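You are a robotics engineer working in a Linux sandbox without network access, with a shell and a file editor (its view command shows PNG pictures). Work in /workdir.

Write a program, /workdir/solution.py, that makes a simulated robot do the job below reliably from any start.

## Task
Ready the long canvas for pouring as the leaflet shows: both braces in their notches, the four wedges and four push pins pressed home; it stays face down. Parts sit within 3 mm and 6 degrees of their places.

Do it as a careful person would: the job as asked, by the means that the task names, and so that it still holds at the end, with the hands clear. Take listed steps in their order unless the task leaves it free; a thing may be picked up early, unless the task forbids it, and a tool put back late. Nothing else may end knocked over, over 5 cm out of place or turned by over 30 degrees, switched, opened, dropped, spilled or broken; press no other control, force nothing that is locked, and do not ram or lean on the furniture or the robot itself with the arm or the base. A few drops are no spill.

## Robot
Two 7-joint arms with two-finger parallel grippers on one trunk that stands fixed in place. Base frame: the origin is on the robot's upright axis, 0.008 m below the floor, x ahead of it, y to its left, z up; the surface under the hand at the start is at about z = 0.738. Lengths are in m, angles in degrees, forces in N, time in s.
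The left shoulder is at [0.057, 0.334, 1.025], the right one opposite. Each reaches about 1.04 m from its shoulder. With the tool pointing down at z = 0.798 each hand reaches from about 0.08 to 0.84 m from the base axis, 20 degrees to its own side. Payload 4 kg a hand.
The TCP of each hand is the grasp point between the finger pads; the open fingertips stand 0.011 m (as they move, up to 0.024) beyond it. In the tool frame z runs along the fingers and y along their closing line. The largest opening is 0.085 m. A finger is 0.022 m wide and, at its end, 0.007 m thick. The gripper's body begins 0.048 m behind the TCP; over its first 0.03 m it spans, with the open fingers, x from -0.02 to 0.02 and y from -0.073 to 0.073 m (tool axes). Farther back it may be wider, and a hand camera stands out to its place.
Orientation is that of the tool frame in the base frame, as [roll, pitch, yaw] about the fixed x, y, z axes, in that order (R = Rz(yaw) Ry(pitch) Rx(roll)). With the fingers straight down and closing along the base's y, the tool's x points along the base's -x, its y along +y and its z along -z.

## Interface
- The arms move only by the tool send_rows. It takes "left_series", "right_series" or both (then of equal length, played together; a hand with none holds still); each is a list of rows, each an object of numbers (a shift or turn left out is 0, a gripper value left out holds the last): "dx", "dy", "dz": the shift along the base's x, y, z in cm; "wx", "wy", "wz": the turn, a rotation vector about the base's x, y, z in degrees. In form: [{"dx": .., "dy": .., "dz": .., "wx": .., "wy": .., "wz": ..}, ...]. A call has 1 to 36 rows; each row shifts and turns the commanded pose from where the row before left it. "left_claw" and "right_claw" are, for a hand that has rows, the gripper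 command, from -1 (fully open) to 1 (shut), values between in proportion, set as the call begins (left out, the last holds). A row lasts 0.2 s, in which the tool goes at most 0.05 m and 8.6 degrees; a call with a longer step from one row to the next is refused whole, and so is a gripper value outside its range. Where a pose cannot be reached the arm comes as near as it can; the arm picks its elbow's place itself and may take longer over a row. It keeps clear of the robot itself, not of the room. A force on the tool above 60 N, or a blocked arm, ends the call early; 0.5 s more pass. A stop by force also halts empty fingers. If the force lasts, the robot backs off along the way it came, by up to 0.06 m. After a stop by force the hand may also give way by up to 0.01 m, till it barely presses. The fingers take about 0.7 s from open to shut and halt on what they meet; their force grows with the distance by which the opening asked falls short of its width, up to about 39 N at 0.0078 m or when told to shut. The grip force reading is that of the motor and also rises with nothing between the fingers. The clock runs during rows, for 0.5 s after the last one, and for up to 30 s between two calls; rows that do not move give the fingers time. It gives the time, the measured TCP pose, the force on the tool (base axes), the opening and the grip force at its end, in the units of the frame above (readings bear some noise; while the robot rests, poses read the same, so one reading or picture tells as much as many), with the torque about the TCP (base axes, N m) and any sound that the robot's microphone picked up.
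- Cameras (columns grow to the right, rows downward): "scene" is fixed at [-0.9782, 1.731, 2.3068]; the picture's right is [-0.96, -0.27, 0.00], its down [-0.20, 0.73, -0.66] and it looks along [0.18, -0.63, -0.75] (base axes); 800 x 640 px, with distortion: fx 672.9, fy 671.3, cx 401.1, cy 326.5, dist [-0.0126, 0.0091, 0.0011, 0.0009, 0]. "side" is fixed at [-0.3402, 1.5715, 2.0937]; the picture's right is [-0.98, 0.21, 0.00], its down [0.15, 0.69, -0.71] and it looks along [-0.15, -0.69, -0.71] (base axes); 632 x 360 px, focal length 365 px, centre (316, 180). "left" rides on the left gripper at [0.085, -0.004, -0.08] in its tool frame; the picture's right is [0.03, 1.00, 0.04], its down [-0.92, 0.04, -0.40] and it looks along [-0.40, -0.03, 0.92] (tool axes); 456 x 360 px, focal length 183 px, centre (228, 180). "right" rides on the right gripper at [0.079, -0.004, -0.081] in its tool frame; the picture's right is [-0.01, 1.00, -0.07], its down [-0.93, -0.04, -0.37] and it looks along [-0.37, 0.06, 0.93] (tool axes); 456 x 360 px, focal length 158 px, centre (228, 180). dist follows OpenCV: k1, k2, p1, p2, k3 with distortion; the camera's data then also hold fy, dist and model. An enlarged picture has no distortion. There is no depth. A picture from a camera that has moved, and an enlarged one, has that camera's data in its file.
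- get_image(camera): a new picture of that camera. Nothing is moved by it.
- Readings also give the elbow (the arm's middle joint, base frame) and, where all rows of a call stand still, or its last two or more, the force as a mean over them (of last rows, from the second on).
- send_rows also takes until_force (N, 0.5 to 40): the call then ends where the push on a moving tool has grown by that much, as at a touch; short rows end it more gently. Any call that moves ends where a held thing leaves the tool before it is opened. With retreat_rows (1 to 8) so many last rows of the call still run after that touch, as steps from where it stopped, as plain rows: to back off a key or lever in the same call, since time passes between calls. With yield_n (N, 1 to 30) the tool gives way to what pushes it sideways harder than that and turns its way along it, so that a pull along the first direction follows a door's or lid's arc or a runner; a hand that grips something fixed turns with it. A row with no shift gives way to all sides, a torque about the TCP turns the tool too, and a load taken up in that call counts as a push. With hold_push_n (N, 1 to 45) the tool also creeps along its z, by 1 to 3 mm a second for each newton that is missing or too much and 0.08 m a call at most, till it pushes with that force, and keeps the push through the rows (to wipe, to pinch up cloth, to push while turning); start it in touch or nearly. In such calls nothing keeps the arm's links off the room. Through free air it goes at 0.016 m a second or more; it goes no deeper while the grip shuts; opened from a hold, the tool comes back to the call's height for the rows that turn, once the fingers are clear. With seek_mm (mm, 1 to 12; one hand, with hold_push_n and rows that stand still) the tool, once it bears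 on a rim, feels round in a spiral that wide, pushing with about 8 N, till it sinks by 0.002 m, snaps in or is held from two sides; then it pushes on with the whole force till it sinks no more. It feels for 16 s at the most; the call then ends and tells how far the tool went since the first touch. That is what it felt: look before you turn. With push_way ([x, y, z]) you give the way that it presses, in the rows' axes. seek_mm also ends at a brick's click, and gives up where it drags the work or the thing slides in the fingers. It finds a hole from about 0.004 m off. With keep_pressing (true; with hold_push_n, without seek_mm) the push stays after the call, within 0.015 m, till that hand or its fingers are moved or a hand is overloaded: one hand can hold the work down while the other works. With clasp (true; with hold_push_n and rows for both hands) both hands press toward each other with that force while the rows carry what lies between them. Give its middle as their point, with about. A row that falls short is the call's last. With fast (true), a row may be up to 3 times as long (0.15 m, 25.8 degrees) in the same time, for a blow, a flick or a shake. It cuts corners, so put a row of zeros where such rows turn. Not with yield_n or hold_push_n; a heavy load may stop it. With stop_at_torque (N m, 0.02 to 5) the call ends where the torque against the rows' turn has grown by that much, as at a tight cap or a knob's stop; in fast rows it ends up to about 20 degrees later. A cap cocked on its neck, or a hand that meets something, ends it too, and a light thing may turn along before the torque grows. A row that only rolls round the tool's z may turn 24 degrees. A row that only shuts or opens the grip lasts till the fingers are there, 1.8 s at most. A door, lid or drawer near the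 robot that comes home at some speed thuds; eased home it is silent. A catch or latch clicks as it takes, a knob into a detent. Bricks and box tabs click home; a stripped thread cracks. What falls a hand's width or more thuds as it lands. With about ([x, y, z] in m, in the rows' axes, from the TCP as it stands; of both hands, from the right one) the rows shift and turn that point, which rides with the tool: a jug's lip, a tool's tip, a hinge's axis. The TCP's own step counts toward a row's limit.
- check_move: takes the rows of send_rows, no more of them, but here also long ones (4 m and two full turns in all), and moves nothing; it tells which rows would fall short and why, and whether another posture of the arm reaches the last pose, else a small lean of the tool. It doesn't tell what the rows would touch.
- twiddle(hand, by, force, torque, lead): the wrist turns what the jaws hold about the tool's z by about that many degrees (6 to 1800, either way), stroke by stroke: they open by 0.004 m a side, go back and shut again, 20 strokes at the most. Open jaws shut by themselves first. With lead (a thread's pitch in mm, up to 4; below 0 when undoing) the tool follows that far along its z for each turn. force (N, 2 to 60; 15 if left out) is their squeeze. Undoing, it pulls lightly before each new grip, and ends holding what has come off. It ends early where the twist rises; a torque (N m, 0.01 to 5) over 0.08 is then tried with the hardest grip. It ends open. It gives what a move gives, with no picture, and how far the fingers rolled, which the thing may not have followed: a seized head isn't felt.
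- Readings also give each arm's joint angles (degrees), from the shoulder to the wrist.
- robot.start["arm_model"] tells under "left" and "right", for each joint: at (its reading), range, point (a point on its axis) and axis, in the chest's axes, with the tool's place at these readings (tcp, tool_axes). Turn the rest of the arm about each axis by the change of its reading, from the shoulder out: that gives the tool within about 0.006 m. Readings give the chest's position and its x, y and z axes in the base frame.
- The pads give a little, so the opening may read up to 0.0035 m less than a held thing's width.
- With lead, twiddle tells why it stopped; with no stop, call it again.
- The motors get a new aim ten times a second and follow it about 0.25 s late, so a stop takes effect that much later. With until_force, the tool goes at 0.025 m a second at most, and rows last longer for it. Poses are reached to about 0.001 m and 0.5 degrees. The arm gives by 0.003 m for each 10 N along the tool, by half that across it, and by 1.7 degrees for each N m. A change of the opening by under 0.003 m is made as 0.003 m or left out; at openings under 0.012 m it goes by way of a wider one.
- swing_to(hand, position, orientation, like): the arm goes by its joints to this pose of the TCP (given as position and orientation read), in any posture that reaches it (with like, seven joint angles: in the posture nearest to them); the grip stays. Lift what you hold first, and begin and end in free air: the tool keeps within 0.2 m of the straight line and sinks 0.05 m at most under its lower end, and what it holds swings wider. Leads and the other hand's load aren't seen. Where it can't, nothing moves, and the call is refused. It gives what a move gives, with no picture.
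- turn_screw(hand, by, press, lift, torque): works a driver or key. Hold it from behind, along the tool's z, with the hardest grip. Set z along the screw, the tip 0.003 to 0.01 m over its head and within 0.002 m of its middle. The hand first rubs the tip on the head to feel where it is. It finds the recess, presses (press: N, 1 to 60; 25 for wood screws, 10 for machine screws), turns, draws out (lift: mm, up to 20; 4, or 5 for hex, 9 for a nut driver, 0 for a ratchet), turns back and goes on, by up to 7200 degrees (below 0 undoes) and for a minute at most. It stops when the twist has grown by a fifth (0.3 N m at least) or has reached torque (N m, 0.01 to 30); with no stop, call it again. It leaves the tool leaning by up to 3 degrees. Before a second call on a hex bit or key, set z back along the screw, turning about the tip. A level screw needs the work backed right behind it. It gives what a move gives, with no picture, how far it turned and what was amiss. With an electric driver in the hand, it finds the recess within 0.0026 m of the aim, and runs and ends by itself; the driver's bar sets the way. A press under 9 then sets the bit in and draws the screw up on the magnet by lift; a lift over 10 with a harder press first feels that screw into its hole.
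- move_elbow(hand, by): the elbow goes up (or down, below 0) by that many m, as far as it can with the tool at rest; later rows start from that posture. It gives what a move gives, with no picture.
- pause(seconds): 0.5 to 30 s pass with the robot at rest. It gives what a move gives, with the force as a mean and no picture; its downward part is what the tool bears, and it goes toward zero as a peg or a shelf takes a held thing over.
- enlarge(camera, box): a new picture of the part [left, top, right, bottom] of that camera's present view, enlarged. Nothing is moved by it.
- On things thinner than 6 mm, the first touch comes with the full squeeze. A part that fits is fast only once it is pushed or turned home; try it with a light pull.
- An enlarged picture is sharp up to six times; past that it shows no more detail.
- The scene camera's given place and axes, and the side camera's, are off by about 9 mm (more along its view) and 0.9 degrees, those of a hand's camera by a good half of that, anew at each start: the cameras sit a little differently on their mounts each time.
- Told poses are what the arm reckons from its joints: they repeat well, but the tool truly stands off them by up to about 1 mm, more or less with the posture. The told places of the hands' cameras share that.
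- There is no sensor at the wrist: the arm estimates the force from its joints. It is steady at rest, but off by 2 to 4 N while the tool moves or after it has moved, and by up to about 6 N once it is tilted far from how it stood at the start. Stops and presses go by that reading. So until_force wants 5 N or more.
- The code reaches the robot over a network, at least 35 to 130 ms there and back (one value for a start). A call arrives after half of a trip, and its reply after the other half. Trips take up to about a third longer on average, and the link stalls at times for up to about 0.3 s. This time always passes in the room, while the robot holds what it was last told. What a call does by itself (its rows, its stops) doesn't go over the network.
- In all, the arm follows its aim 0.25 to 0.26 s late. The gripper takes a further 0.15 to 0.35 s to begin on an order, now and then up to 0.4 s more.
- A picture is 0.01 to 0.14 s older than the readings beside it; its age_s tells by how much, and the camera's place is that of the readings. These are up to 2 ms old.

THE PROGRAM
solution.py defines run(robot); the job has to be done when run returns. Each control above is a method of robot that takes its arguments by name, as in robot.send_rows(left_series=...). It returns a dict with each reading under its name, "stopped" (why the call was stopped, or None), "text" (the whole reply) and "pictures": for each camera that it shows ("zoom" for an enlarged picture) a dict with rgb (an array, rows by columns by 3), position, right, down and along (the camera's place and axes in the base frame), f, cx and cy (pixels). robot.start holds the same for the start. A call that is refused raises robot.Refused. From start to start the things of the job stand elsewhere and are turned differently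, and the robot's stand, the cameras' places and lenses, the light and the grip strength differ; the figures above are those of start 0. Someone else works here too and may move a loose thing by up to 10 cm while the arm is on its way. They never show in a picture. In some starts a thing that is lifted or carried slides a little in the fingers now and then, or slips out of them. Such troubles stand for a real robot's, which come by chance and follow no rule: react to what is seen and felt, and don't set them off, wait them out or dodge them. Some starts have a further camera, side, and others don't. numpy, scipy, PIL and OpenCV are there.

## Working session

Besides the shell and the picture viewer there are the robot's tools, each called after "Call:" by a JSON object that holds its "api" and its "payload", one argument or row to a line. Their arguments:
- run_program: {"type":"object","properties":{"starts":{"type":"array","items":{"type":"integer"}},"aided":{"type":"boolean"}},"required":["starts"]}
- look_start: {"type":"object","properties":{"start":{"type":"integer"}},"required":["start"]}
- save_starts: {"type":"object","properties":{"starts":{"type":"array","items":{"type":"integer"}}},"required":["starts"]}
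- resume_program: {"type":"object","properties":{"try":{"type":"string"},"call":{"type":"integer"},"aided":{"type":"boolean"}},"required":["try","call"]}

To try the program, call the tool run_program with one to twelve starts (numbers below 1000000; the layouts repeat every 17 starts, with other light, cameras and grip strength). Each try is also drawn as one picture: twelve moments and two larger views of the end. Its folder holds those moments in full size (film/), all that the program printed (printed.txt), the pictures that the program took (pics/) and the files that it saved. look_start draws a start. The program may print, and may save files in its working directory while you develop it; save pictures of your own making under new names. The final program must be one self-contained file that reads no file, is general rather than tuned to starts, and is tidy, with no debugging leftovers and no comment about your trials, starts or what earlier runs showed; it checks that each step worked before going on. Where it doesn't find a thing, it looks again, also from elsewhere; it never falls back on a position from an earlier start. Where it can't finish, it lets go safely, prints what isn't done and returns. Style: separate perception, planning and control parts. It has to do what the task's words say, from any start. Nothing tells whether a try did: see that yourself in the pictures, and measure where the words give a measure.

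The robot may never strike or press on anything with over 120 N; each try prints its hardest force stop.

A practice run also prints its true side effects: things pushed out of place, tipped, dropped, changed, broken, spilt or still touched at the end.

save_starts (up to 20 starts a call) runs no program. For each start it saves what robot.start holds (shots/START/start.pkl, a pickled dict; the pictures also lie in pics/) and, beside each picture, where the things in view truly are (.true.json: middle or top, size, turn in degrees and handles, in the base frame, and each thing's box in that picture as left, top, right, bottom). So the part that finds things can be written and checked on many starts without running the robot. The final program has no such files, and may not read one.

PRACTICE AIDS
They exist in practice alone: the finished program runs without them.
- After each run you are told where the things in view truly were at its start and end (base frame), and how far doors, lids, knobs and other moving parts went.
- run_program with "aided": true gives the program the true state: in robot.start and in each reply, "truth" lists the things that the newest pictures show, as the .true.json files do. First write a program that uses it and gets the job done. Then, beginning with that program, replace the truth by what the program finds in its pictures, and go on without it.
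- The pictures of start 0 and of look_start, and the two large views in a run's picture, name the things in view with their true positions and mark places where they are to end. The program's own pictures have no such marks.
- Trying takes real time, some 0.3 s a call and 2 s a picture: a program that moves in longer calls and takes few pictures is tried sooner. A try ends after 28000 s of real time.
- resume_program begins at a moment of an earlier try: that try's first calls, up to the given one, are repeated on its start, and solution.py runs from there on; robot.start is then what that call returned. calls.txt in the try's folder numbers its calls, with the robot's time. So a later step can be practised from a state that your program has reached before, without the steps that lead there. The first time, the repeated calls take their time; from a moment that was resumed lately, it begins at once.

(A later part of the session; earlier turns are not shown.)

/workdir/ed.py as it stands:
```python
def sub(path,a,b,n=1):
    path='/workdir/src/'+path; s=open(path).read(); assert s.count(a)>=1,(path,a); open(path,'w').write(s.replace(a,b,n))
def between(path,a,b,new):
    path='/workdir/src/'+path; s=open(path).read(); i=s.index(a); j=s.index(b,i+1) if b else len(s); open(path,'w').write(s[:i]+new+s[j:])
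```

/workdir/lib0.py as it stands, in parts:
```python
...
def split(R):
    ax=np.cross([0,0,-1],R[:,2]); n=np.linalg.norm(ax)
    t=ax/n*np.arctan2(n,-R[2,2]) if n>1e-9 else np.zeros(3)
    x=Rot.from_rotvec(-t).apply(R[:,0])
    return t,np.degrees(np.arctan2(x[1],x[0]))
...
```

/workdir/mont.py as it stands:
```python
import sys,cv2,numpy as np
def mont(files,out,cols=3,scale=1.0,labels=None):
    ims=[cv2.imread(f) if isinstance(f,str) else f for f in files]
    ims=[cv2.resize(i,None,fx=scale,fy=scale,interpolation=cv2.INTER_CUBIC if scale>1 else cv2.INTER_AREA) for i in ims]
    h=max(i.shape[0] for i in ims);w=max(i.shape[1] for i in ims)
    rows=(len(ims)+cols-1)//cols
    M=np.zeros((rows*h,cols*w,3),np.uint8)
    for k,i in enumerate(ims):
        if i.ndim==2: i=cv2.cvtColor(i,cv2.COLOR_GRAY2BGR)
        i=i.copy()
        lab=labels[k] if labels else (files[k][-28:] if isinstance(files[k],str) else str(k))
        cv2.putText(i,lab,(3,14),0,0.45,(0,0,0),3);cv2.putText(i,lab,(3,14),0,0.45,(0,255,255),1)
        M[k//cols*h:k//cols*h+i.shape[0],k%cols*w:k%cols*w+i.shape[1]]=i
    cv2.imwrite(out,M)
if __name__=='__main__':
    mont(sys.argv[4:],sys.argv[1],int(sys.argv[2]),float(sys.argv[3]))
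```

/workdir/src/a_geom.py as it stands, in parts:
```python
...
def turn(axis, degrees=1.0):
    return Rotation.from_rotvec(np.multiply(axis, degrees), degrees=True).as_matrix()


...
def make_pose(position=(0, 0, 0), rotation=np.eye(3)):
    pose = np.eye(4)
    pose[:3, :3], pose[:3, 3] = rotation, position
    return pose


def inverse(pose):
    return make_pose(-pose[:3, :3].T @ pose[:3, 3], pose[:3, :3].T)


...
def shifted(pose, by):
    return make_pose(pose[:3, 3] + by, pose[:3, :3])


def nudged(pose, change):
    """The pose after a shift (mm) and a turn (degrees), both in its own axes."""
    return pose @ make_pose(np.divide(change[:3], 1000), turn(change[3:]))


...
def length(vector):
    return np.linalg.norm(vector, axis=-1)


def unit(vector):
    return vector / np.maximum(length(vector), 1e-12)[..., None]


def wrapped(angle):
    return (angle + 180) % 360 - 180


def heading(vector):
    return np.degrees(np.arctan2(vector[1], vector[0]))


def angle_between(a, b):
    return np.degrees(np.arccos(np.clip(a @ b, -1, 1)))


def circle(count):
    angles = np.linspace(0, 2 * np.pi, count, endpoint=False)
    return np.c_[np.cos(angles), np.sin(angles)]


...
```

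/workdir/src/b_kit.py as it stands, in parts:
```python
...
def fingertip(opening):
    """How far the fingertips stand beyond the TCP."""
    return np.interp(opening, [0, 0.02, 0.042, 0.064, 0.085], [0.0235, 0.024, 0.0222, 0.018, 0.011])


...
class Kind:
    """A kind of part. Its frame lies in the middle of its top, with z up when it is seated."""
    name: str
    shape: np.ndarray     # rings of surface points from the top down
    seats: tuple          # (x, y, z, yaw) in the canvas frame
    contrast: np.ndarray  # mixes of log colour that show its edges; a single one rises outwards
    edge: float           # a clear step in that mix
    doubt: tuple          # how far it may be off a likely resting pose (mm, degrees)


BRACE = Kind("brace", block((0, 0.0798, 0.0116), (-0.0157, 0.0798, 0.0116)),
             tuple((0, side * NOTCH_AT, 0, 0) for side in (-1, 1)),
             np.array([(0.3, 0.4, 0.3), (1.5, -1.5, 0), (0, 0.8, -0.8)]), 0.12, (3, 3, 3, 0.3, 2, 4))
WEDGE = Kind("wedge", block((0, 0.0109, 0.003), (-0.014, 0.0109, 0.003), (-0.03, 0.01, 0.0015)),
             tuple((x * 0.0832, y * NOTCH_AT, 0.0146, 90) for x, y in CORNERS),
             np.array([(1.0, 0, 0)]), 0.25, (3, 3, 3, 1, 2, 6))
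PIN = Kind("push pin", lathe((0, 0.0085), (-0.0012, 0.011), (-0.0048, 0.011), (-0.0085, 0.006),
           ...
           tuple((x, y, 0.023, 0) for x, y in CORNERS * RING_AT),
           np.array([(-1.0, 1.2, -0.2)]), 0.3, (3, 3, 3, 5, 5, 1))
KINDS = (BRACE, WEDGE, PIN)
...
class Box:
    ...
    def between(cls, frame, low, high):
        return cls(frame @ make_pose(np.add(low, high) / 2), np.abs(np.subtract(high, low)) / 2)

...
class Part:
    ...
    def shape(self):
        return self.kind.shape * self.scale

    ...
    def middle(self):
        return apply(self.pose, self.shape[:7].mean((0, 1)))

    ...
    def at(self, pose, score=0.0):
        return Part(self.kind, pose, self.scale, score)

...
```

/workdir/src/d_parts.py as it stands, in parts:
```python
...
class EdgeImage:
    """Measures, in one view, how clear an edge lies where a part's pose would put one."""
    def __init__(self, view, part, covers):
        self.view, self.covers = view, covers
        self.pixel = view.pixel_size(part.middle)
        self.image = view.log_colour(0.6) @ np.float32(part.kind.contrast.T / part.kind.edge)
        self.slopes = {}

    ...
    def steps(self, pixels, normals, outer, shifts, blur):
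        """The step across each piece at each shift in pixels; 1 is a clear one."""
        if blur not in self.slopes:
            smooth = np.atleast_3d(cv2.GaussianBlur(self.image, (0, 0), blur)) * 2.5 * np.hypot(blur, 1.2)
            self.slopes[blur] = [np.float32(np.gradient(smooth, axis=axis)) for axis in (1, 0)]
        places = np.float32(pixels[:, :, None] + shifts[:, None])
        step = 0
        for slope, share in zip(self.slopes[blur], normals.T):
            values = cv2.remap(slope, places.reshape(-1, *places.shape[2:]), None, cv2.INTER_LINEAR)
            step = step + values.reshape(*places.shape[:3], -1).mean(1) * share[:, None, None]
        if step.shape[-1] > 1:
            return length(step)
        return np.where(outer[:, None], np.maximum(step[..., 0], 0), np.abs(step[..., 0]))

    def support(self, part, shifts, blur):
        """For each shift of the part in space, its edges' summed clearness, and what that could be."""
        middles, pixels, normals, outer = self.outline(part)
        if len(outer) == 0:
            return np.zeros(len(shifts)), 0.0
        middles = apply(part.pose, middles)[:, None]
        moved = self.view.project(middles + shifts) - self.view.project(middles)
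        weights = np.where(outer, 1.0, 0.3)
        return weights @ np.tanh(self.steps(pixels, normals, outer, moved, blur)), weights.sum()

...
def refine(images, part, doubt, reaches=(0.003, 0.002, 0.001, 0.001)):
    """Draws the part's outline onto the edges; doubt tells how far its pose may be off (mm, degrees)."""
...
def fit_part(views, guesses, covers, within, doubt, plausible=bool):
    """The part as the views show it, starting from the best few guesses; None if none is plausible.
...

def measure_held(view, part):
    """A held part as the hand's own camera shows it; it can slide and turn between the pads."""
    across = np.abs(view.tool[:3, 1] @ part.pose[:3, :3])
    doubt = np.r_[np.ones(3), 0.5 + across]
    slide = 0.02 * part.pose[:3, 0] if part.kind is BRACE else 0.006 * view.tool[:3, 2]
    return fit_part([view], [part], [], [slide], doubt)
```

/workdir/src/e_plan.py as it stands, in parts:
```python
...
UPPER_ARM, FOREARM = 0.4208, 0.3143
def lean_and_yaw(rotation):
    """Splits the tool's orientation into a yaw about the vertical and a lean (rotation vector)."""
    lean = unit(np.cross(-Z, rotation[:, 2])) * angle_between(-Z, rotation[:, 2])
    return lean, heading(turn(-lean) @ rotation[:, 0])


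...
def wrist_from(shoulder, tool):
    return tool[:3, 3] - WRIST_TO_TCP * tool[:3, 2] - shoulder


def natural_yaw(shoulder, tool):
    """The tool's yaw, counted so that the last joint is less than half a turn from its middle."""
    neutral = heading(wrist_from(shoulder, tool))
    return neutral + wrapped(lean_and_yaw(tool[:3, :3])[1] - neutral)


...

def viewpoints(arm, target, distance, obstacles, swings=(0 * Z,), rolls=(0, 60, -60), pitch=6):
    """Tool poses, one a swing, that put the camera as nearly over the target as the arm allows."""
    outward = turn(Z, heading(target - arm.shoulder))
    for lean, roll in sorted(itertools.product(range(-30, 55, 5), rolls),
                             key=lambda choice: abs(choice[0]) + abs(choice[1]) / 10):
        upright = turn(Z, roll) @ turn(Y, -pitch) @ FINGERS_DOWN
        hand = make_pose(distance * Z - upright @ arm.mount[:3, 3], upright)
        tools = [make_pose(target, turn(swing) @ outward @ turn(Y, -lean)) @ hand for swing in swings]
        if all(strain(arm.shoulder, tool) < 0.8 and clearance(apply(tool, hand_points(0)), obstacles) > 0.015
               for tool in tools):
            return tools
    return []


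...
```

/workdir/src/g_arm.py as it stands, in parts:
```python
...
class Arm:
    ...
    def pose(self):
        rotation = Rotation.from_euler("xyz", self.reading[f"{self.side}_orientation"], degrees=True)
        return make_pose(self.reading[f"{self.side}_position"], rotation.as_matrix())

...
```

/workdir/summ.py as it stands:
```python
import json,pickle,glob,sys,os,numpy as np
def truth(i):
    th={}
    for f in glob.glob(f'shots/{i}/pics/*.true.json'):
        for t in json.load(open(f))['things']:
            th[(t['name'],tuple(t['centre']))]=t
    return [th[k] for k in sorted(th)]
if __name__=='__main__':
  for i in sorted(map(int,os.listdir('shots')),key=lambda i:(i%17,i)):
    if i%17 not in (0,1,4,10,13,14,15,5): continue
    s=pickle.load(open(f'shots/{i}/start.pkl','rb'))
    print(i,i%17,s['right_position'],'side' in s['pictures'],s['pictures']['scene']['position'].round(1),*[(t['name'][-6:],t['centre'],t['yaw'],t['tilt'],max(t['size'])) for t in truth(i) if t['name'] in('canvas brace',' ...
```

```bash
cd /workdir && cat dev.py redo.py sh.py t5.py
```

```text
import pickle,glob,time,sys,os
exec(''.join(open(f).read() for f in sorted(glob.glob('/workdir/src/*.py'))))
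from mont import mont
np.set_printoptions(precision=4,suppress=True,linewidth=170,legacy='1.25')
def mkview(d): v=View.__new__(View); v.__dict__.update(d); return v
def load(p):
    D=pickle.load(open(p,'rb'))
    for e in D['log']: e['view']=mkview(e['view'])
    D['canvas']=Canvas(*D['canvas']); D['name']=p.split('/')[-2][9:]
    return D
def all009(): return [load(p) for p in sorted(glob.glob('runs/009_*/data.pkl'),key=lambda p:int(p.split('/')[-2][9:]))]
def bgr(v,mask=False):
    im=v.rgb[...,::-1].copy()
    if mask: cv2.drawContours(im,cv2.findContours(v.free,cv2.RETR_LIST,cv2.CHAIN_APPROX_SIMPLE)[0],-1,(0,255,0),1)
    return im
def draw(v,parts,covers=(),up=1,crop=None):
    im=cv2.resize(bgr(v,True),None,fx=up,fy=up,interpolation=cv2.INTER_CUBIC)
    for p,c in zip(parts,[(255,255,0),(255,0,255),(0,255,255),(255,0,0)]*5):
        E=EdgeImage(v,p,[b for b in covers if b.distance(p.middle)<.1])
        _,px,n,o=E.outline(p)
        for q in px:
            cv2.line(im,tuple(((q[0]+.5)*up*16-8).round().astype(int)),tuple(((q[-1]+.5)*up*16-8).round().astype(int)),c,1,cv2.LINE_AA,4)
    return im
KN={k.name:k for k in KINDS}
def unpk(o,d):
    if isinstance(o,tuple):
        if o[0]=='view':
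            m=o[1]; f=[picmap(d)[m['n']]]
            pic=dict(rgb=cv2.imread(f[0])[...,::-1].copy(),f=m['focal'],cx=m['centre'][0]+.5,cy=m['centre'][1]+.5,**dict(zip(("right", "down", "along", "position"), m['told'][:3].T)))
            v=View(pic,inverse(m['tool'])@m['told'],inverse(m['told'])@m['pose'],m['opening']); v.n=m['n']; return v
        if o[0]=='part': return Part(KN[o[1]],*o[2:])
        if o[0]=='kind': return KN[o[1]]
        if o[0]=='canvas': return Canvas(*o[1:])
        if o[0]=='box': return Box(*o[1:])
        if o[0]=='scene': return Scene(unpk(o[1],d),unpk(o[2],d),[(KN[k],s) for k,s in o[3]])
    if isinstance(o,list): return [unpk(x,d) for x in o]
    return o
def calls(pattern,fn=None,ns=None):
    for d in sorted(glob.glob('runs/'+pattern)):
        if not os.path.exists(d+'/log.pkl'): continue
        for e in pickle.load(open(d+'/log.pkl','rb')):
            if e['fn']!='truth' and (fn is None or e['fn'].startswith(fn)) and (ns is None or e['n'] in ns):
                yield dict(e,args=unpk(e['args'],d),out=unpk(e['out'],d),run=d[5:].replace('_start','/'))
def centre(p): return apply(p.pose,(0,0,p.shape[-1,0,2]/2))
def terr(p,T):
    T=[t for t in T if p.kind.name in t['name']]
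    if not T: return np.full(3,999.),None
    t=min(T,key=lambda t:length(centre(p)-t['centre'])); return ((centre(p)-t['centre'])*1000).round(1),t
@functools.cache
def picmap(d):
    ns=[e['n'] for e in pickle.load(open(d+'/log.pkl','rb')) if e['fn']=='truth']
    fs=sorted((f for f in glob.glob(d+'/pics/*.png') if '/000_' not in f),key=lambda f:int(f.split('/')[-1].split('_')[0]))
    return dict(zip(ns,fs[-len(ns):]))
# re-run logged fits with the present code: redo.py pattern fn kind [threshold mm]
from dev import *
from multiprocessing import Pool
pat,fn,kind=sys.argv[1:4]; thr=float(sys.argv[4]) if len(sys.argv)>4 else 0
def one(d):
    rows=[]
    for e in calls(d[5:],fn):
        V,g=e['args'][:2]
        if kind not in g.kind.name: continue
        t0=time.time(); p=globals()[e['fn']](*e['args']); err,t=terr(p or g,e['truth'])
        tilt=angle_between(Z,p.pose[:3,2]) if p else 0
        tt=t['tilt'] if t else 0
        bad=(p is None and length(err)<25) or (p is not None and (length(err)>thr or abs(min(tilt,180-tilt)-min(tt,180-tt))>max(thr,3)))
        s='%s %d %s %s %s %s tilt %.1f/%s %.1fs'%(e['run'],e['n'],e['fn'][8:],g.kind.name[-5:],'%.2f'%p.score if p else None,err,tilt,tt,time.time()-t0)
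        rows.append((bad,s,[draw(v,[p,g] if p else [g],e['args'][-1] if isinstance(e['args'][-1],list) else ()) for v in (V if isinstance(V,list) else [V])] if bad else [],e['fn'][8:]+' '+g.kind.name,p.score if p and not bad else None))
    return rows
R=sum(Pool(2).map(one,sorted(glob.glob('runs/'+pat))),[])
ims=[];labs=[]
for bad,s,im,_,_ in R:
    if bad: print(s); ims+=im; labs+=[s[:50]]*len(im)
for k in sorted({r[3] for r in R}):
    sc=[r[4] for r in R if r[3]==k and r[4]]
    if sc: print(k,len(sc),'scores',np.percentile(sc,[0,5,50]).round(2))
if ims: mont(ims[:24],'v/a.png',6,.65,labs[:24])
# show logged fits: sh.py pattern fnprefix kind [cols scale] [n ...]
from dev import *
pat,fn,kind=sys.argv[1:4]; cols,scale=int(sys.argv[4]),float(sys.argv[5]); ns=list(map(int,sys.argv[6:])) or None
ims=[];labs=[]
for e in calls(pat,fn,ns):
    V,g=e['args'][:2]
    if kind not in g.kind.name: continue
    for v in (V if isinstance(V,list) else [V]):
        ims.append(draw(v,[e['out']] if e['out'] else []));labs.append('%s %d %s %s'%(e['run'],v.n,e['fn'][8:],terr(e['out'],e['truth'])[0] if e['out'] else ''))
mont(ims[:40],'v/a.png',cols,scale,labs[:40])
from dev import *
from summ import truth
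from types import SimpleNamespace as NS
arms=[NS(side='R',shoulder=np.array([.06,-.33,1.025])),NS(side='L',shoulder=np.array([.06,.33,1.025]))]
def scene_from_truth(T):
    c=[t for t in T if 'blank' in t['name']][0]; sc=c['size'][0]/.4
    cv=Canvas(make_pose(c['centre'][:2]+[c['foot_top_z'][1]],turn(Z,(c['yaw']+90+90)%180-90)),sc)
    S=Scene(cv,[],[])
    for t in T:
        top=t['centre'][:2]+[t['foot_top_z'][1]]
        if 'wedge' in t['name']: S.loose.append(Part(WEDGE,make_pose(top,turn(Z,t['yaw'])),sc))
        if 'push pin' in t['name']: S.loose.append(Part(PIN,make_pose(top,cv.pose[:3,:3]),sc))
        if 'brace' in t['name']:
            C=[]
            for ax in (0,1):
                for sg in (-1,1):
                    R=turn(cv.pose[:3,ax],sg*t['tilt'])@turn(Z,t['yaw']+90)
                    C.append(Part(BRACE,make_pose(t['centre']+R@Z*.0078,R),sc))
            S.loose.append(max(C,key=lambda p:clearance(p.points,cv.fixtures())))
    return S
if __name__=='__main__':
  TT={int(D['name'])%17:D['truth'] for D in all009()}
  for i in range(17):
    S=scene_from_truth(TT.get(i) or truth(i)); out=[]; t0=time.time()
    for kind in KINDS:
        while S.loose_of(kind):
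            seat,tr=plan_next(arms,S,kind)
            if tr is None: out.append('NONE'); S.loose.remove(S.loose_of(kind)[0])
            else:
                g=tr.grip; out.append('%s%.1f/%d%s'%(tr.arm.side,tr.cost,round(angle_between(-Z,g.pose[:3,2])),'e' if kind is WEDGE and g.width>.01 else '')); S.loose.remove(tr.part)
            S.filled.append((kind,seat))
        out.append('|')
    print(i,*out,'%.0fs'%(time.time()-t0))
```

View /workdir/start0/pics/000_right.png

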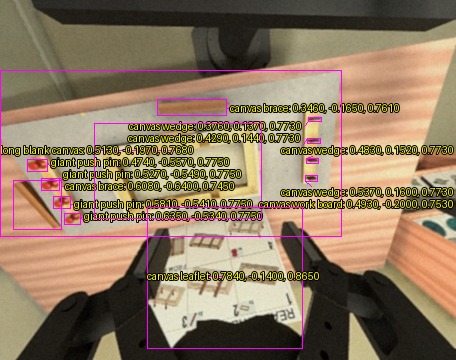

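```bash
cd /workdir && ls runs | tail -20 && ls runs/011_start4 && python3 redo.py '011_*' measure_held '' 2.0
```

```text
009_start21
009_start4
009_start5
009_start6
009_start8
010_start0
010_start1
010_start12
011_start0
011_start1
011_start10
011_start12
011_start2
011_start3
011_start4
011_start5
011_start6
011_start7
011_start8
011_start9
calls.txt
film
film.png
log.pkl
log.txt
pics
printed.txt
solution.py
011/0 198 held wedge 0.51 [-1.4  1.   1.6] tilt 0.4/2 0.0s
011/0 224 held wedge 0.56 [-2.3  1.6  1.5] tilt 2.3/2 0.0s
011/0 249 held h pin 0.74 [-2.  -0.5 -1.3] tilt 0.5/1 0.0s
011/0 278 held h pin 0.74 [-2.   0.8 -0.1] tilt 0.1/1 0.0s
011/0 307 held h pin 0.74 [-2.1  0.2 -0.4] tilt 0.6/2 0.0s
011/0 368 held h pin 0.72 [-2.4 -0.7 -0.8] tilt 0.4/1 0.0s
011/0 378 held h pin 0.74 [-2.4  0.1 -0.6] tilt 1.3/1 0.0s
011/1 141 held wedge 0.49 [-0.3  1.   2.7] tilt 0.6/0 0.0s
011/1 166 held wedge 0.20 [ 1.2  0.5 10.9] tilt 1.1/0 0.0s
011/1 192 held wedge 0.38 [-0.1  0.7  2.9] tilt 2.0/2 0.0s
011/1 368 held h pin 0.81 [ 0.1  0.6 -1.1] tilt 1.8/7 0.0s
011/10 196 held wedge 0.19 [ 0.5 -0.8  7.6] tilt 2.0/0 0.0s
011/10 240 held wedge 0.44 [ 0.5 -0.4 -3.1] tilt 0.2/3 0.0s
011/12 90 held brace 0.73 [-0.  -2.7  1.3] tilt 0.2/1 0.0s
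011/12 136 held brace 0.76 [15.4 -3.6  0.6] tilt 0.3/1 0.0s
011/12 165 held brace 0.67 [ 1.6 -1.6  9. ] tilt 2.3/4 0.0s
011/12 174 held brace 0.58 [ 0.6 -4.2 11.2] tilt 0.6/0 0.0s
011/12 179 held brace 0.63 [ 0.5 -3.7 10.6] tilt 0.5/1 0.0s
011/12 189 held brace 0.65 [ 1.4 -4.1 10.1] tilt 9.1/7 0.0s
011/12 208 held brace 0.73 [-0.3 -2.7  1. ] tilt 0.4/1 0.0s
011/12 234 held wedge 0.61 [ 1.7 -1.   2.7] tilt 0.2/2 0.0s
011/12 287 held wedge 0.60 [0.6 0.2 3.3] tilt 0.7/1 0.0s
011/3 88 held brace 0.75 [-0.9  0.1  5. ] tilt 3.3/1 0.0s
011/3 128 held brace 0.75 [-0.8 -0.3  4.1] tilt 2.7/0 0.0s
011/4 88 held brace 0.72 [0.3 0.2 2.6] tilt 3.3/0 0.0s
011/4 172 held wedge 0.58 [-0.   0.9  2. ] tilt 2.2/2 0.0s
011/5 192 held wedge 0.43 [-0.4 -1.6 -3.9] tilt 3.4/2 0.0s
011/5 216 held wedge 0.41 [-0.4  0.7  4.3] tilt 0.0/2 0.0s
011/5 312 held h pin 0.80 [-1.9 -0.4 -0.6] tilt 0.8/0 0.0s
011/6 167 held wedge 0.67 [-0.1  1.3  3.2] tilt 0.4/2 0.0s
011/6 191 held wedge 0.67 [-0.1  1.3  2. ] tilt 0.3/2 0.0s
011/6 240 held wedge 0.44 [-0.4  1.6 -3. ] tilt 1.2/2 0.0s
011/7 88 held brace 0.80 [ 2.4 -1.2  0.6] tilt 1.8/1 0.0s
011/7 119 held brace 0.80 [ 1.8 -1.   0.9] tilt 1.0/0 0.0s
011/7 129 held brace 0.75 [ 2.1 -0.8  1.3] tilt 0.3/0 0.0s
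011/7 137 held brace 0.75 [ 2.3 -0.4  0.7] tilt 0.3/1 0.0s
011/7 185 held wedge 0.57 [1.8 2.1 1.9] tilt 0.5/0 0.0s
011/7 190 held wedge 0.57 [1.2 1.9 1.3] tilt 0.2/1 0.0s
011/7 195 held wedge 0.57 [1.  1.4 1.9] tilt 0.4/1 0.0s
011/7 246 held wedge 0.28 [1.2 2.1 5. ] tilt 0.6/2 0.0s
011/7 259 held wedge 0.28 [1.7 2.1 4.7] tilt 0.5/2 0.0s
011/7 284 held h pin 0.80 [ 1.1  0.2 -2. ] tilt 0.3/0 0.0s
011/7 424 held h pin 0.80 [ 0.5 -0.8 -1.8] tilt 0.5/1 0.0s
011/8 118 held brace 0.75 [1.6 0.7 2.1] tilt 3.4/1 0.0s
011/8 127 held brace 0.75 [1.1 1.2 1.7] tilt 0.6/2 0.0s
011/8 222 held wedge 0.70 [ 0.2 -0.6 -2.3] tilt 1.7/1 0.0s
011/8 227 held wedge 0.67 [ 0.3 -0.2 -2.3] tilt 0.1/0 0.0s
011/8 232 held wedge 0.67 [ 0.6 -0.7 -1.8] tilt 0.0/0 0.0s
011/8 289 held h pin 0.81 [ 0.1  1.1 -2.2] tilt 0.3/0 0.0s
011/8 321 held h pin 0.82 [-0.2  0.2 -3.1] tilt 0.7/0 0.0s
011/8 356 held h pin 0.81 [-0.1  0.3 -2.4] tilt 0.4/1 0.0s
011/9 103 held brace 0.75 [0.2 1.8 2.9] tilt 3.1/5 0.0s
011/9 110 held brace 0.77 [-0.2  1.3  3.1] tilt 1.1/3 0.0s
011/9 165 held wedge 0.67 [-0.7  0.8  2.3] tilt 0.0/1 0.0s
011/9 193 held wedge 0.49 [ 0.4  1.4 -5.5] tilt 1.5/2 0.0s
011/9 220 held wedge 0.51 [-0.6 -0.1 -5.2] tilt 0.9/1 0.0s
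011/9 262 held wedge 0.67 [-1.1 -0.2  2.2] tilt 0.4/2 0.0s
held brace 17 scores [0.7  0.72 0.78]
held push pin 34 scores [0.71 0.74 0.8 ]
held wedge 20 scores [0.33 0.43 0.67]
```

```bash
cd /workdir && python3 sh.py '011_start[1679]' measure_held wedge 6 .6 && echo ok
```

```text
ok
```

View /workdir/v/a.png

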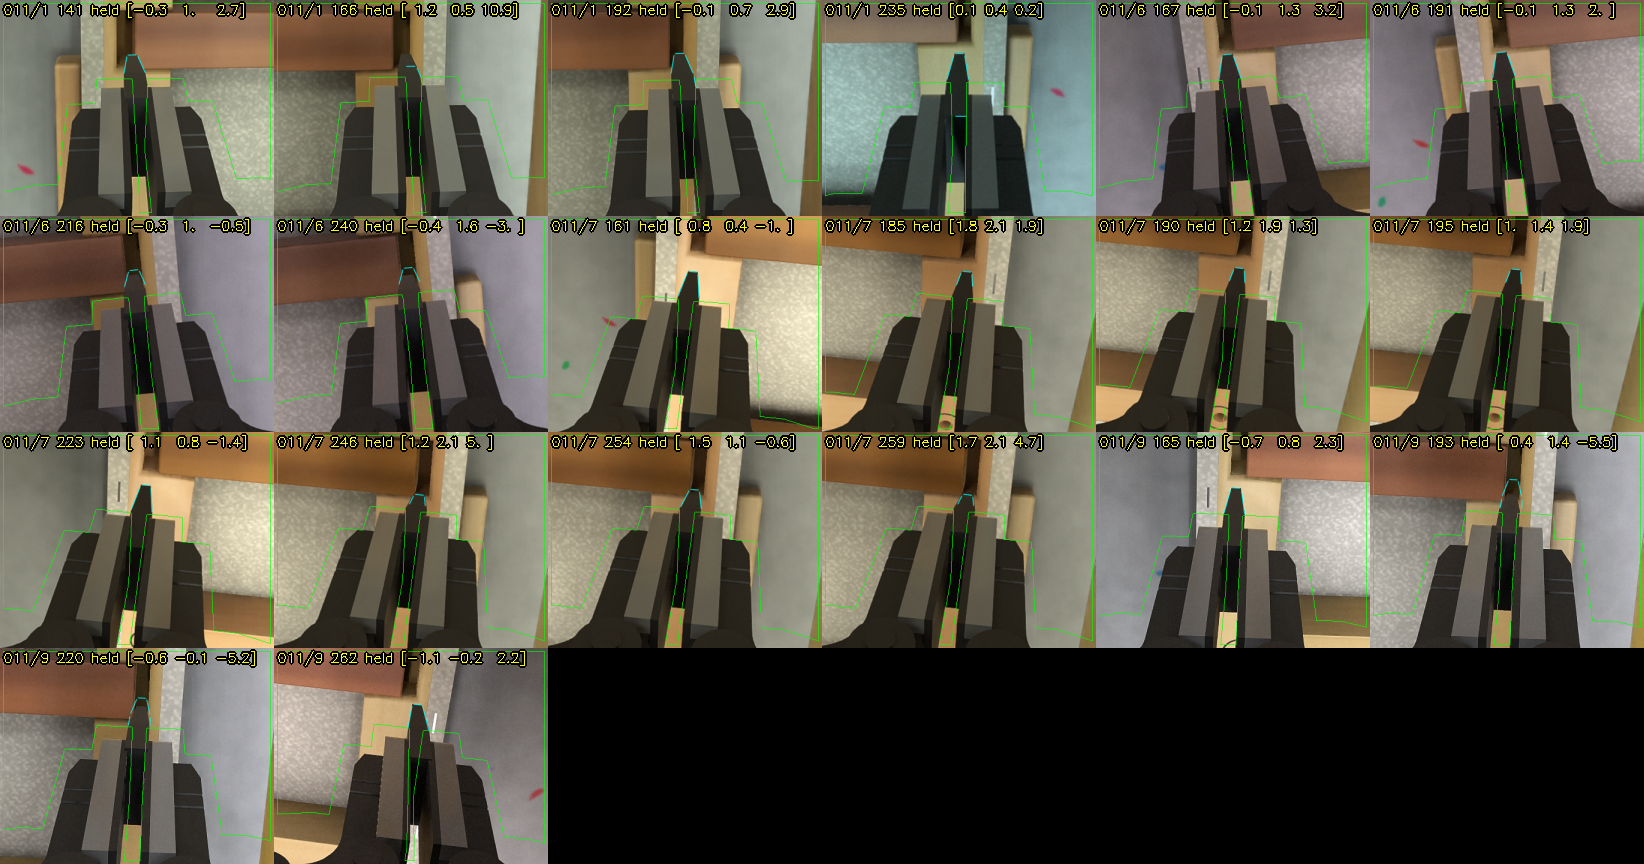

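```bash
cd /workdir && cp -r src src_011 && cat > e1.py <<'EOF'
from ed import *
sub('b_kit.py','''    contrast: np.ndarray  # mixes of log colour that show its edges; a single one rises outwards
    edge: float           # a clear step in that mix
    doubt: tuple          # how far it may be off a likely resting pose (mm, degrees)
''','''    contrast: np.ndarray  # mixes of log colour that show its edges; on small parts they rise outwards
    edge: float           # a clear step in those mixes
    doubt: tuple          # how far it may be off a likely resting pose (mm, degrees)
    lying: np.ndarray     # its rotation when it lies on a flat ground
''')
sub('b_kit.py','0.12, (3, 3, 3, 0.3, 2, 4))','0.12, (3, 3, 3, 0.3, 2, 4), np.eye(3))')
sub('b_kit.py','np.array([(1.0, 0, 0)]), 0.25, (3, 3, 3, 1, 2, 6))','np.array([(1.0, 0, 0), (1.0, 0, -1.0)]), 0.25, (3, 3, 3, 1, 2, 6), turn(X, 91))')
sub('b_kit.py','0.3, (3, 3, 3, 5, 5, 1))','0.3, (3, 3, 3, 5, 5, 1), turn(Y, -96))')
sub('d_parts.py','''        self.view, self.covers = view, covers
''','''        self.view, self.covers, self.rising = view, covers, part.kind is not BRACE
''')
between('d_parts.py','''        if step.shape[-1] > 1:''','''    def support''','''        return length(np.where(self.rising & outer[:, None, None], np.maximum(step, 0), step))

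''')
between('d_parts.py','def measure_held',None,'''def measure_held(view, part):
    """A held part as the hand's own camera shows it: unchanged, unless it has clearly slid."""
    closing = view.tool[:3, 1]
    still = refine([EdgeImage(view, part, [])], part, np.full(6, 0.6), reaches=(0.002, 0.001))
    pivot = view.tool @ make_pose((fingertip(view.opening) - 0.006) * Z)
    guesses = [part.at(nudged(pivot, [0, 0, 0, 0, tilt, 0]) @ inverse(pivot) @ part.pose)
               for tilt in ([0] if part.kind is WEDGE else range(-12, 13, 4))]
    within = [0.009 * Z] + [0.012 * part.pose[:3, 0]] * (part.kind is BRACE)
    slid = fit_part([view], guesses, [], within, np.r_[np.ones(3), 0.5 + np.abs(closing @ part.pose[:3, :3])])
    if slid.score < max(still.score + 0.15, 0.55):
        return part.at(part.pose, still.score)
    return part.at(shifted(slid.pose, (part.middle - slid.middle) @ closing * closing), slid.score)


''')
EOF
python3 e1.py && python3 redo.py '011_*' measure_held '' 2.0; python3 redo.py '011_*' measure_seated wedge 2.0;  python3 redo.py '011_*' measure_again wedge 2.0
```

```text
011/0 249 held h pin 0.74 [-1.3 -1.3 -1. ] tilt 0.1/1 0.1s
011/0 368 held h pin 0.72 [-2.5 -0.9 -0.9] tilt 0.4/1 0.1s
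011/0 378 held h pin 0.74 [-2.3  0.1 -0.5] tilt 1.5/1 0.1s
011/1 368 held h pin 0.80 [-0.2 -0.1 -0.6] tilt 0.1/7 0.1s
011/10 116 held brace 0.75 [0.3 0.5 4.6] tilt 0.2/1 0.1s
011/12 90 held brace 0.78 [ 0.6 -1.  -1.9] tilt 3.8/1 0.1s
011/12 136 held brace 0.78 [-0.1  0.2 -2.7] tilt 3.5/1 0.1s
011/12 165 held brace 0.38 [22.6 -3.5  2. ] tilt 0.2/4 0.1s
011/12 179 held brace 0.78 [-0.9 -3.7 -0.5] tilt 1.1/1 0.1s
011/12 189 held brace 0.79 [-1.6 -4.1 -3.2] tilt 4.1/7 0.1s
011/2 125 held brace 0.80 [-1.  -0.5  2.9] tilt 0.4/1 0.1s
011/3 88 held brace 0.79 [-1.   0.9  1.5] tilt 0.3/1 0.1s
011/4 116 held brace 0.76 [-0.4 -0.2  2. ] tilt 0.2/0 0.1s
011/6 142 held brace 0.79 [-0.5  0.1  2.9] tilt 0.2/0 0.1s
011/6 366 held h pin 0.80 [-1.2  0.4 -0.7] tilt 0.2/4 0.1s
011/7 88 held brace 0.80 [ 3.3 -0.5 -0. ] tilt 0.1/1 0.1s
011/7 129 held brace 0.80 [ 2.1 -0.8  3.2] tilt 0.4/0 0.1s
011/7 137 held brace 0.75 [ 2.  -0.5  1.4] tilt 0.3/1 0.1s
011/7 190 held wedge 0.57 [1.8 1.8 1.4] tilt 0.1/1 0.0s
011/7 195 held wedge 0.57 [0.6 1.7 1.8] tilt 0.4/1 0.0s
011/7 284 held h pin 0.80 [ 0.8  0.2 -2.3] tilt 0.2/0 0.1s
011/7 424 held h pin 0.80 [ 0.9 -0.9 -1.6] tilt 0.1/1 0.1s
011/8 127 held brace 0.75 [1.  1.2 1.8] tilt 0.2/2 0.1s
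011/8 183 held wedge 0.65 [ 0.9  0.8 -1.7] tilt 0.1/2 0.0s
011/8 227 held wedge 0.67 [ 0.2 -0.3 -2.2] tilt 0.2/0 0.0s
011/8 232 held wedge 0.67 [ 1.  -0.7 -1.8] tilt 0.1/0 0.0s
011/8 264 held wedge 0.70 [ 1.3  0.5 -2.5] tilt 0.1/1 0.0s
011/8 289 held h pin 0.81 [ 1.   0.4 -1.8] tilt 0.2/0 0.1s
011/8 321 held h pin 0.82 [ 0.4 -0.  -2.2] tilt 0.2/0 0.1s
011/8 356 held h pin 0.81 [ 0.1 -0.1 -2.2] tilt 0.2/1 0.1s
011/8 430 held h pin 0.80 [ 0.4 -0.6 -1.9] tilt 0.2/2 0.1s
011/9 103 held brace 0.77 [-1.   0.7  0.8] tilt 0.3/5 0.1s
011/9 110 held brace 0.75 [-0.3  1.5  3. ] tilt 0.3/3 0.1s
held brace 19 scores [0.7  0.72 0.78]
held push pin 35 scores [0.71 0.73 0.79]
held wedge 41 scores [0.56 0.61 0.67]
011/0 241 seated wedge 0.76 [-1.9  1.5 -0.6] tilt 1.1/0 0.1s
011/10 255 seated wedge 0.72 [-0.6 -0.3  0.1] tilt 3.5/0 0.1s
011/12 253 seated wedge 0.70 [-0.4 -2.   0.4] tilt 0.6/0 0.1s
011/4 217 seated wedge 0.76 [-0.7 -0.5  0.1] tilt 3.1/0 0.1s
011/7 176 seated wedge 0.77 [ 1.9  0.  -2.3] tilt 1.7/0 0.1s
011/7 212 seated wedge 0.76 [ 1.6 -1.6 -0.9] tilt 2.6/0 0.1s
011/7 236 seated wedge 0.69 [ 1.5  0.3 -2.3] tilt 0.3/0 0.1s
011/7 276 seated wedge 0.78 [ 1.7  0.1 -1.5] tilt 1.8/0 0.1s
011/8 175 seated wedge 0.73 [ 1.5 -0.4 -2.8] tilt 2.8/0 0.1s
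011/8 214 seated wedge 0.74 [ 0.5  0.5 -2. ] tilt 1.7/0 0.1s
011/8 281 seated wedge 0.69 [ 0.9  0.2 -2.6] tilt 1.4/0 0.1s
seated wedge 28 scores [0.67 0.68 0.75]
011/10 138 again wedge 0.75 [ 0.8 -1.4 -0.5] tilt 3.2/0 0.0s
011/12 255 again wedge 0.78 [ 1.7 -1.2  0.3] tilt 1.1/0 0.0s
011/7 155 again wedge 0.78 [ 1.9  1.6 -0.2] tilt 1.6/0 0.0s
011/7 178 again wedge 0.77 [1.1 1.7 0.1] tilt 0.3/0 0.0s
again wedge 37 scores [0.67 0.71 0.78]
```

```bash
cd /workdir && python3 redo.py '011_*' measure_held brace 2.5 >/dev/null; echo
```

```text
(no output)
```

View /workdir/v/a.png

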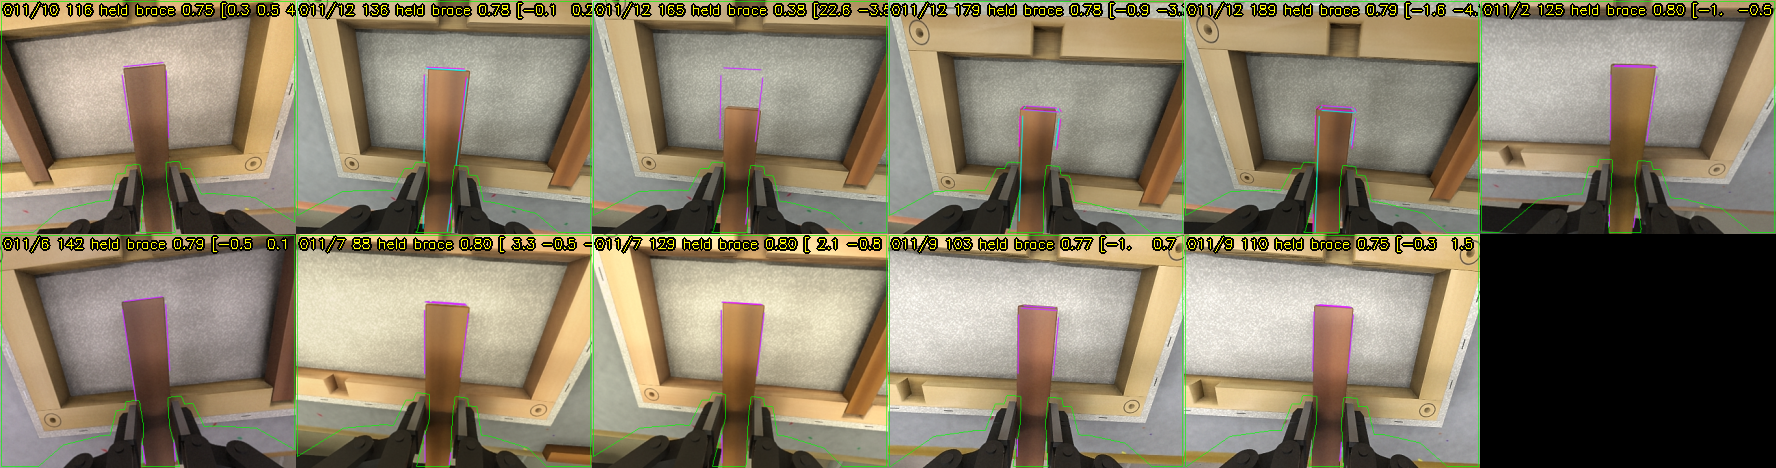

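```bash
cd /workdir && cat > e2.py <<'EOF'
from ed import *
sub('d_parts.py','''    still = refine([EdgeImage(view, part, [])], part, np.full(6, 0.6), reaches=(0.002, 0.001))
''','''    still = fit_part([view], [part], [], [0.003 * closing], np.full(6, 0.4))
''')
sub('d_parts.py','inverse(pivot) @ part.pose)','inverse(pivot) @ still.pose)')
sub('a_geom.py','''def circle(count):''','''def angle_about(axis, a, b):
    return np.degrees(np.arctan2(np.cross(a, b) @ axis, a @ b))


def circle(count):''')
between('e_plan.py','def natural_yaw','def viewpoints','''def wrist_angles(shoulder, tool):
    """The forearm's twist, the wrist's bend and the hand's roll at a tool pose, with the elbow up."""
    wrist = wrist_from(shoulder, tool)
    distance, hinge = length(wrist), unit(np.cross(Z, wrist))
    cosine = (distance ** 2 + FOREARM ** 2 - UPPER_ARM ** 2) / (2 * distance * FOREARM)
    forearm = turn(hinge, np.degrees(np.arccos(np.clip(cosine, -1, 1)))) @ unit(wrist)
    knuckle = unit(np.cross(forearm, tool[:3, 2]))
    return (angle_about(forearm, hinge, knuckle), angle_between(forearm, tool[:3, 2]),
            angle_about(-tool[:3, 2], knuckle, -tool[:3, 1]))


def natural_yaw(shoulder, tool):
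    """The tool's yaw, counted so that the last joint is less than half a turn from its middle."""
    about = heading(wrist_from(shoulder, tool)) + wrist_angles(shoulder, tool)[2]
    return about + wrapped(lean_and_yaw(tool[:3, :3])[1] - about)


def strain(shoulder, tool):
    """How awkward a tool pose is: 0 is easy, infinity is out of reach."""
    wrist = wrist_from(shoulder, tool)
    if not 0.29 < length(wrist) < 0.722 or length(wrist[:2]) < 0.2:
        return np.inf
    twist, bend, roll = np.abs(wrist_angles(shoulder, tool))
    excess = np.maximum(0, [(length(wrist) - 0.68) / 0.042, (twist - 60) / 40, (25 - bend) / 11,
                            (bend - 98) / 10, (roll - 100) / 55])
    return excess.sum() if excess.max() < 1 else np.inf


''')
EOF
python3 e2.py && python3 redo.py '011_*' measure_held brace 2.5; cat > t6.py <<'EOF'
from dev import *
import re
rows=[]
for f in glob.glob('runs/011*/log.txt'):
    for l in open(f):
        m=re.match(r'\[\d+\]\s+\. \S+ (\w) (\[.*?\]) (\[.*?\]) F .* q \[(.*?)\]',l)
        if m:
            sh=np.array([.06,-.33 if m[1]=='r' else .33,1.025]); T=make_pose(eval(m[2]),Rotation.from_euler('xyz',eval(m[3]),degrees=True).as_matrix())
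            q=np.array(m[4].split(),float); rows.append([m[1]=='r',angle_between(-Z,T[:3,2]),*wrist_angles(sh,T),*q])
R=np.array(rows)
for side in (1,0):
    r=R[R[:,0]==side]; s=1 if side else -1
    print(side,len(r))
    for nm,d in (('q3',r[:,7]),('q5-',r[:,9]-s*r[:,2]),('q5+',r[:,9]+s*r[:,2]),('q6',r[:,10]-r[:,3]),('q7',r[:,11]*s-r[:,4])):
        print(nm,np.percentile(d,[0,1,10,50,90,99,100]).round(0))
i=np.argsort(-abs(R[:,2]))[:200:20]; print(R[i].round(0))
EOF
python3 t6.py
```

```text
011/10 116 held brace 0.75 [0.3 0.5 4.6] tilt 0.2/1 0.2s
011/12 165 held brace 0.55 [35.4 -5.  10.6] tilt 8.6/4 0.2s
011/12 179 held brace 0.64 [ 0.8 -3.8 11.3] tilt 0.3/1 0.2s
011/12 189 held brace 0.79 [-1.7 -4.1 -4. ] tilt 3.2/7 0.2s
011/2 125 held brace 0.80 [-1.  -0.5  2.9] tilt 0.4/1 0.2s
011/6 142 held brace 0.77 [-0.5  0.1  2.9] tilt 0.2/0 0.2s
011/7 88 held brace 0.80 [ 3.3 -0.5 -0. ] tilt 0.1/1 0.2s
011/7 129 held brace 0.80 [ 2.1 -0.8  3.2] tilt 0.4/0 0.2s
011/9 103 held brace 0.77 [-1.   0.7  0.8] tilt 0.3/5 0.2s
011/9 110 held brace 0.75 [-0.3  1.5  3. ] tilt 0.3/3 0.1s
held brace 25 scores [0.7  0.72 0.77]
1 2885
q3 [-55. -34. -14.  13.  40. 124. 149.]
q5- [-83. -67. -36. -12.  18.  52.  85.]
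q5+ [-60. -41. -30.  -8.  14.  48.  70.]
q6 [-5. -4. -1.  1.  5. 13. 34.]
q7 [-77. -45. -11.   6.  25.  41.  53.]
0 127
q3 [-113. -111. -107.  -52.  -29.   19.   42.]
q5- [-114.  -97.  -83.   40.   72.   88.   88.]
q5+ [-97. -86. -68.  42.  58.  64.  71.]
q6 [-2. -1. -0. 11. 26. 35. 40.]
q7 [-68. -45. -30.  22.  31.  48.  51.]
[[  1.  18. -31.  36. -48.  39.  26.  57. 132.  -8.  31.  -4.]
 [  1.  18.  30.  39.  45. -20.  20.  22. 127. -39.  43.  56.]
 [  1.  18. -28.  41. -43.  82.  27.  69. 129. -13.  37.   4.]
 [  1.  18.  28.  42.  43. -12.  20.  -6. 123. -25.  40.  40.]
 [  1.  18.  27.  42.  37. -23.  30.  26. 113. -42.  49.  52.]
 [  1.  18. -26.  44. -36. -10.  24.   0. 114.  27.  44. -36.]
 [  1.  18.  26.  45.  34. -76.  36. -31. 105.   0.  41.  11.]
 [  1.  17. -25.  40. -45.  41.  24.  60. 134.  -6.  37.  -7.]
 [  1.  18. -24.  48. -31.  36.  35.  33. 101.  -1.  45.  -8.]
 [  1.  18. -24.  48. -29.  14.  34.  26. 100.   5.  45. -12.]]
```

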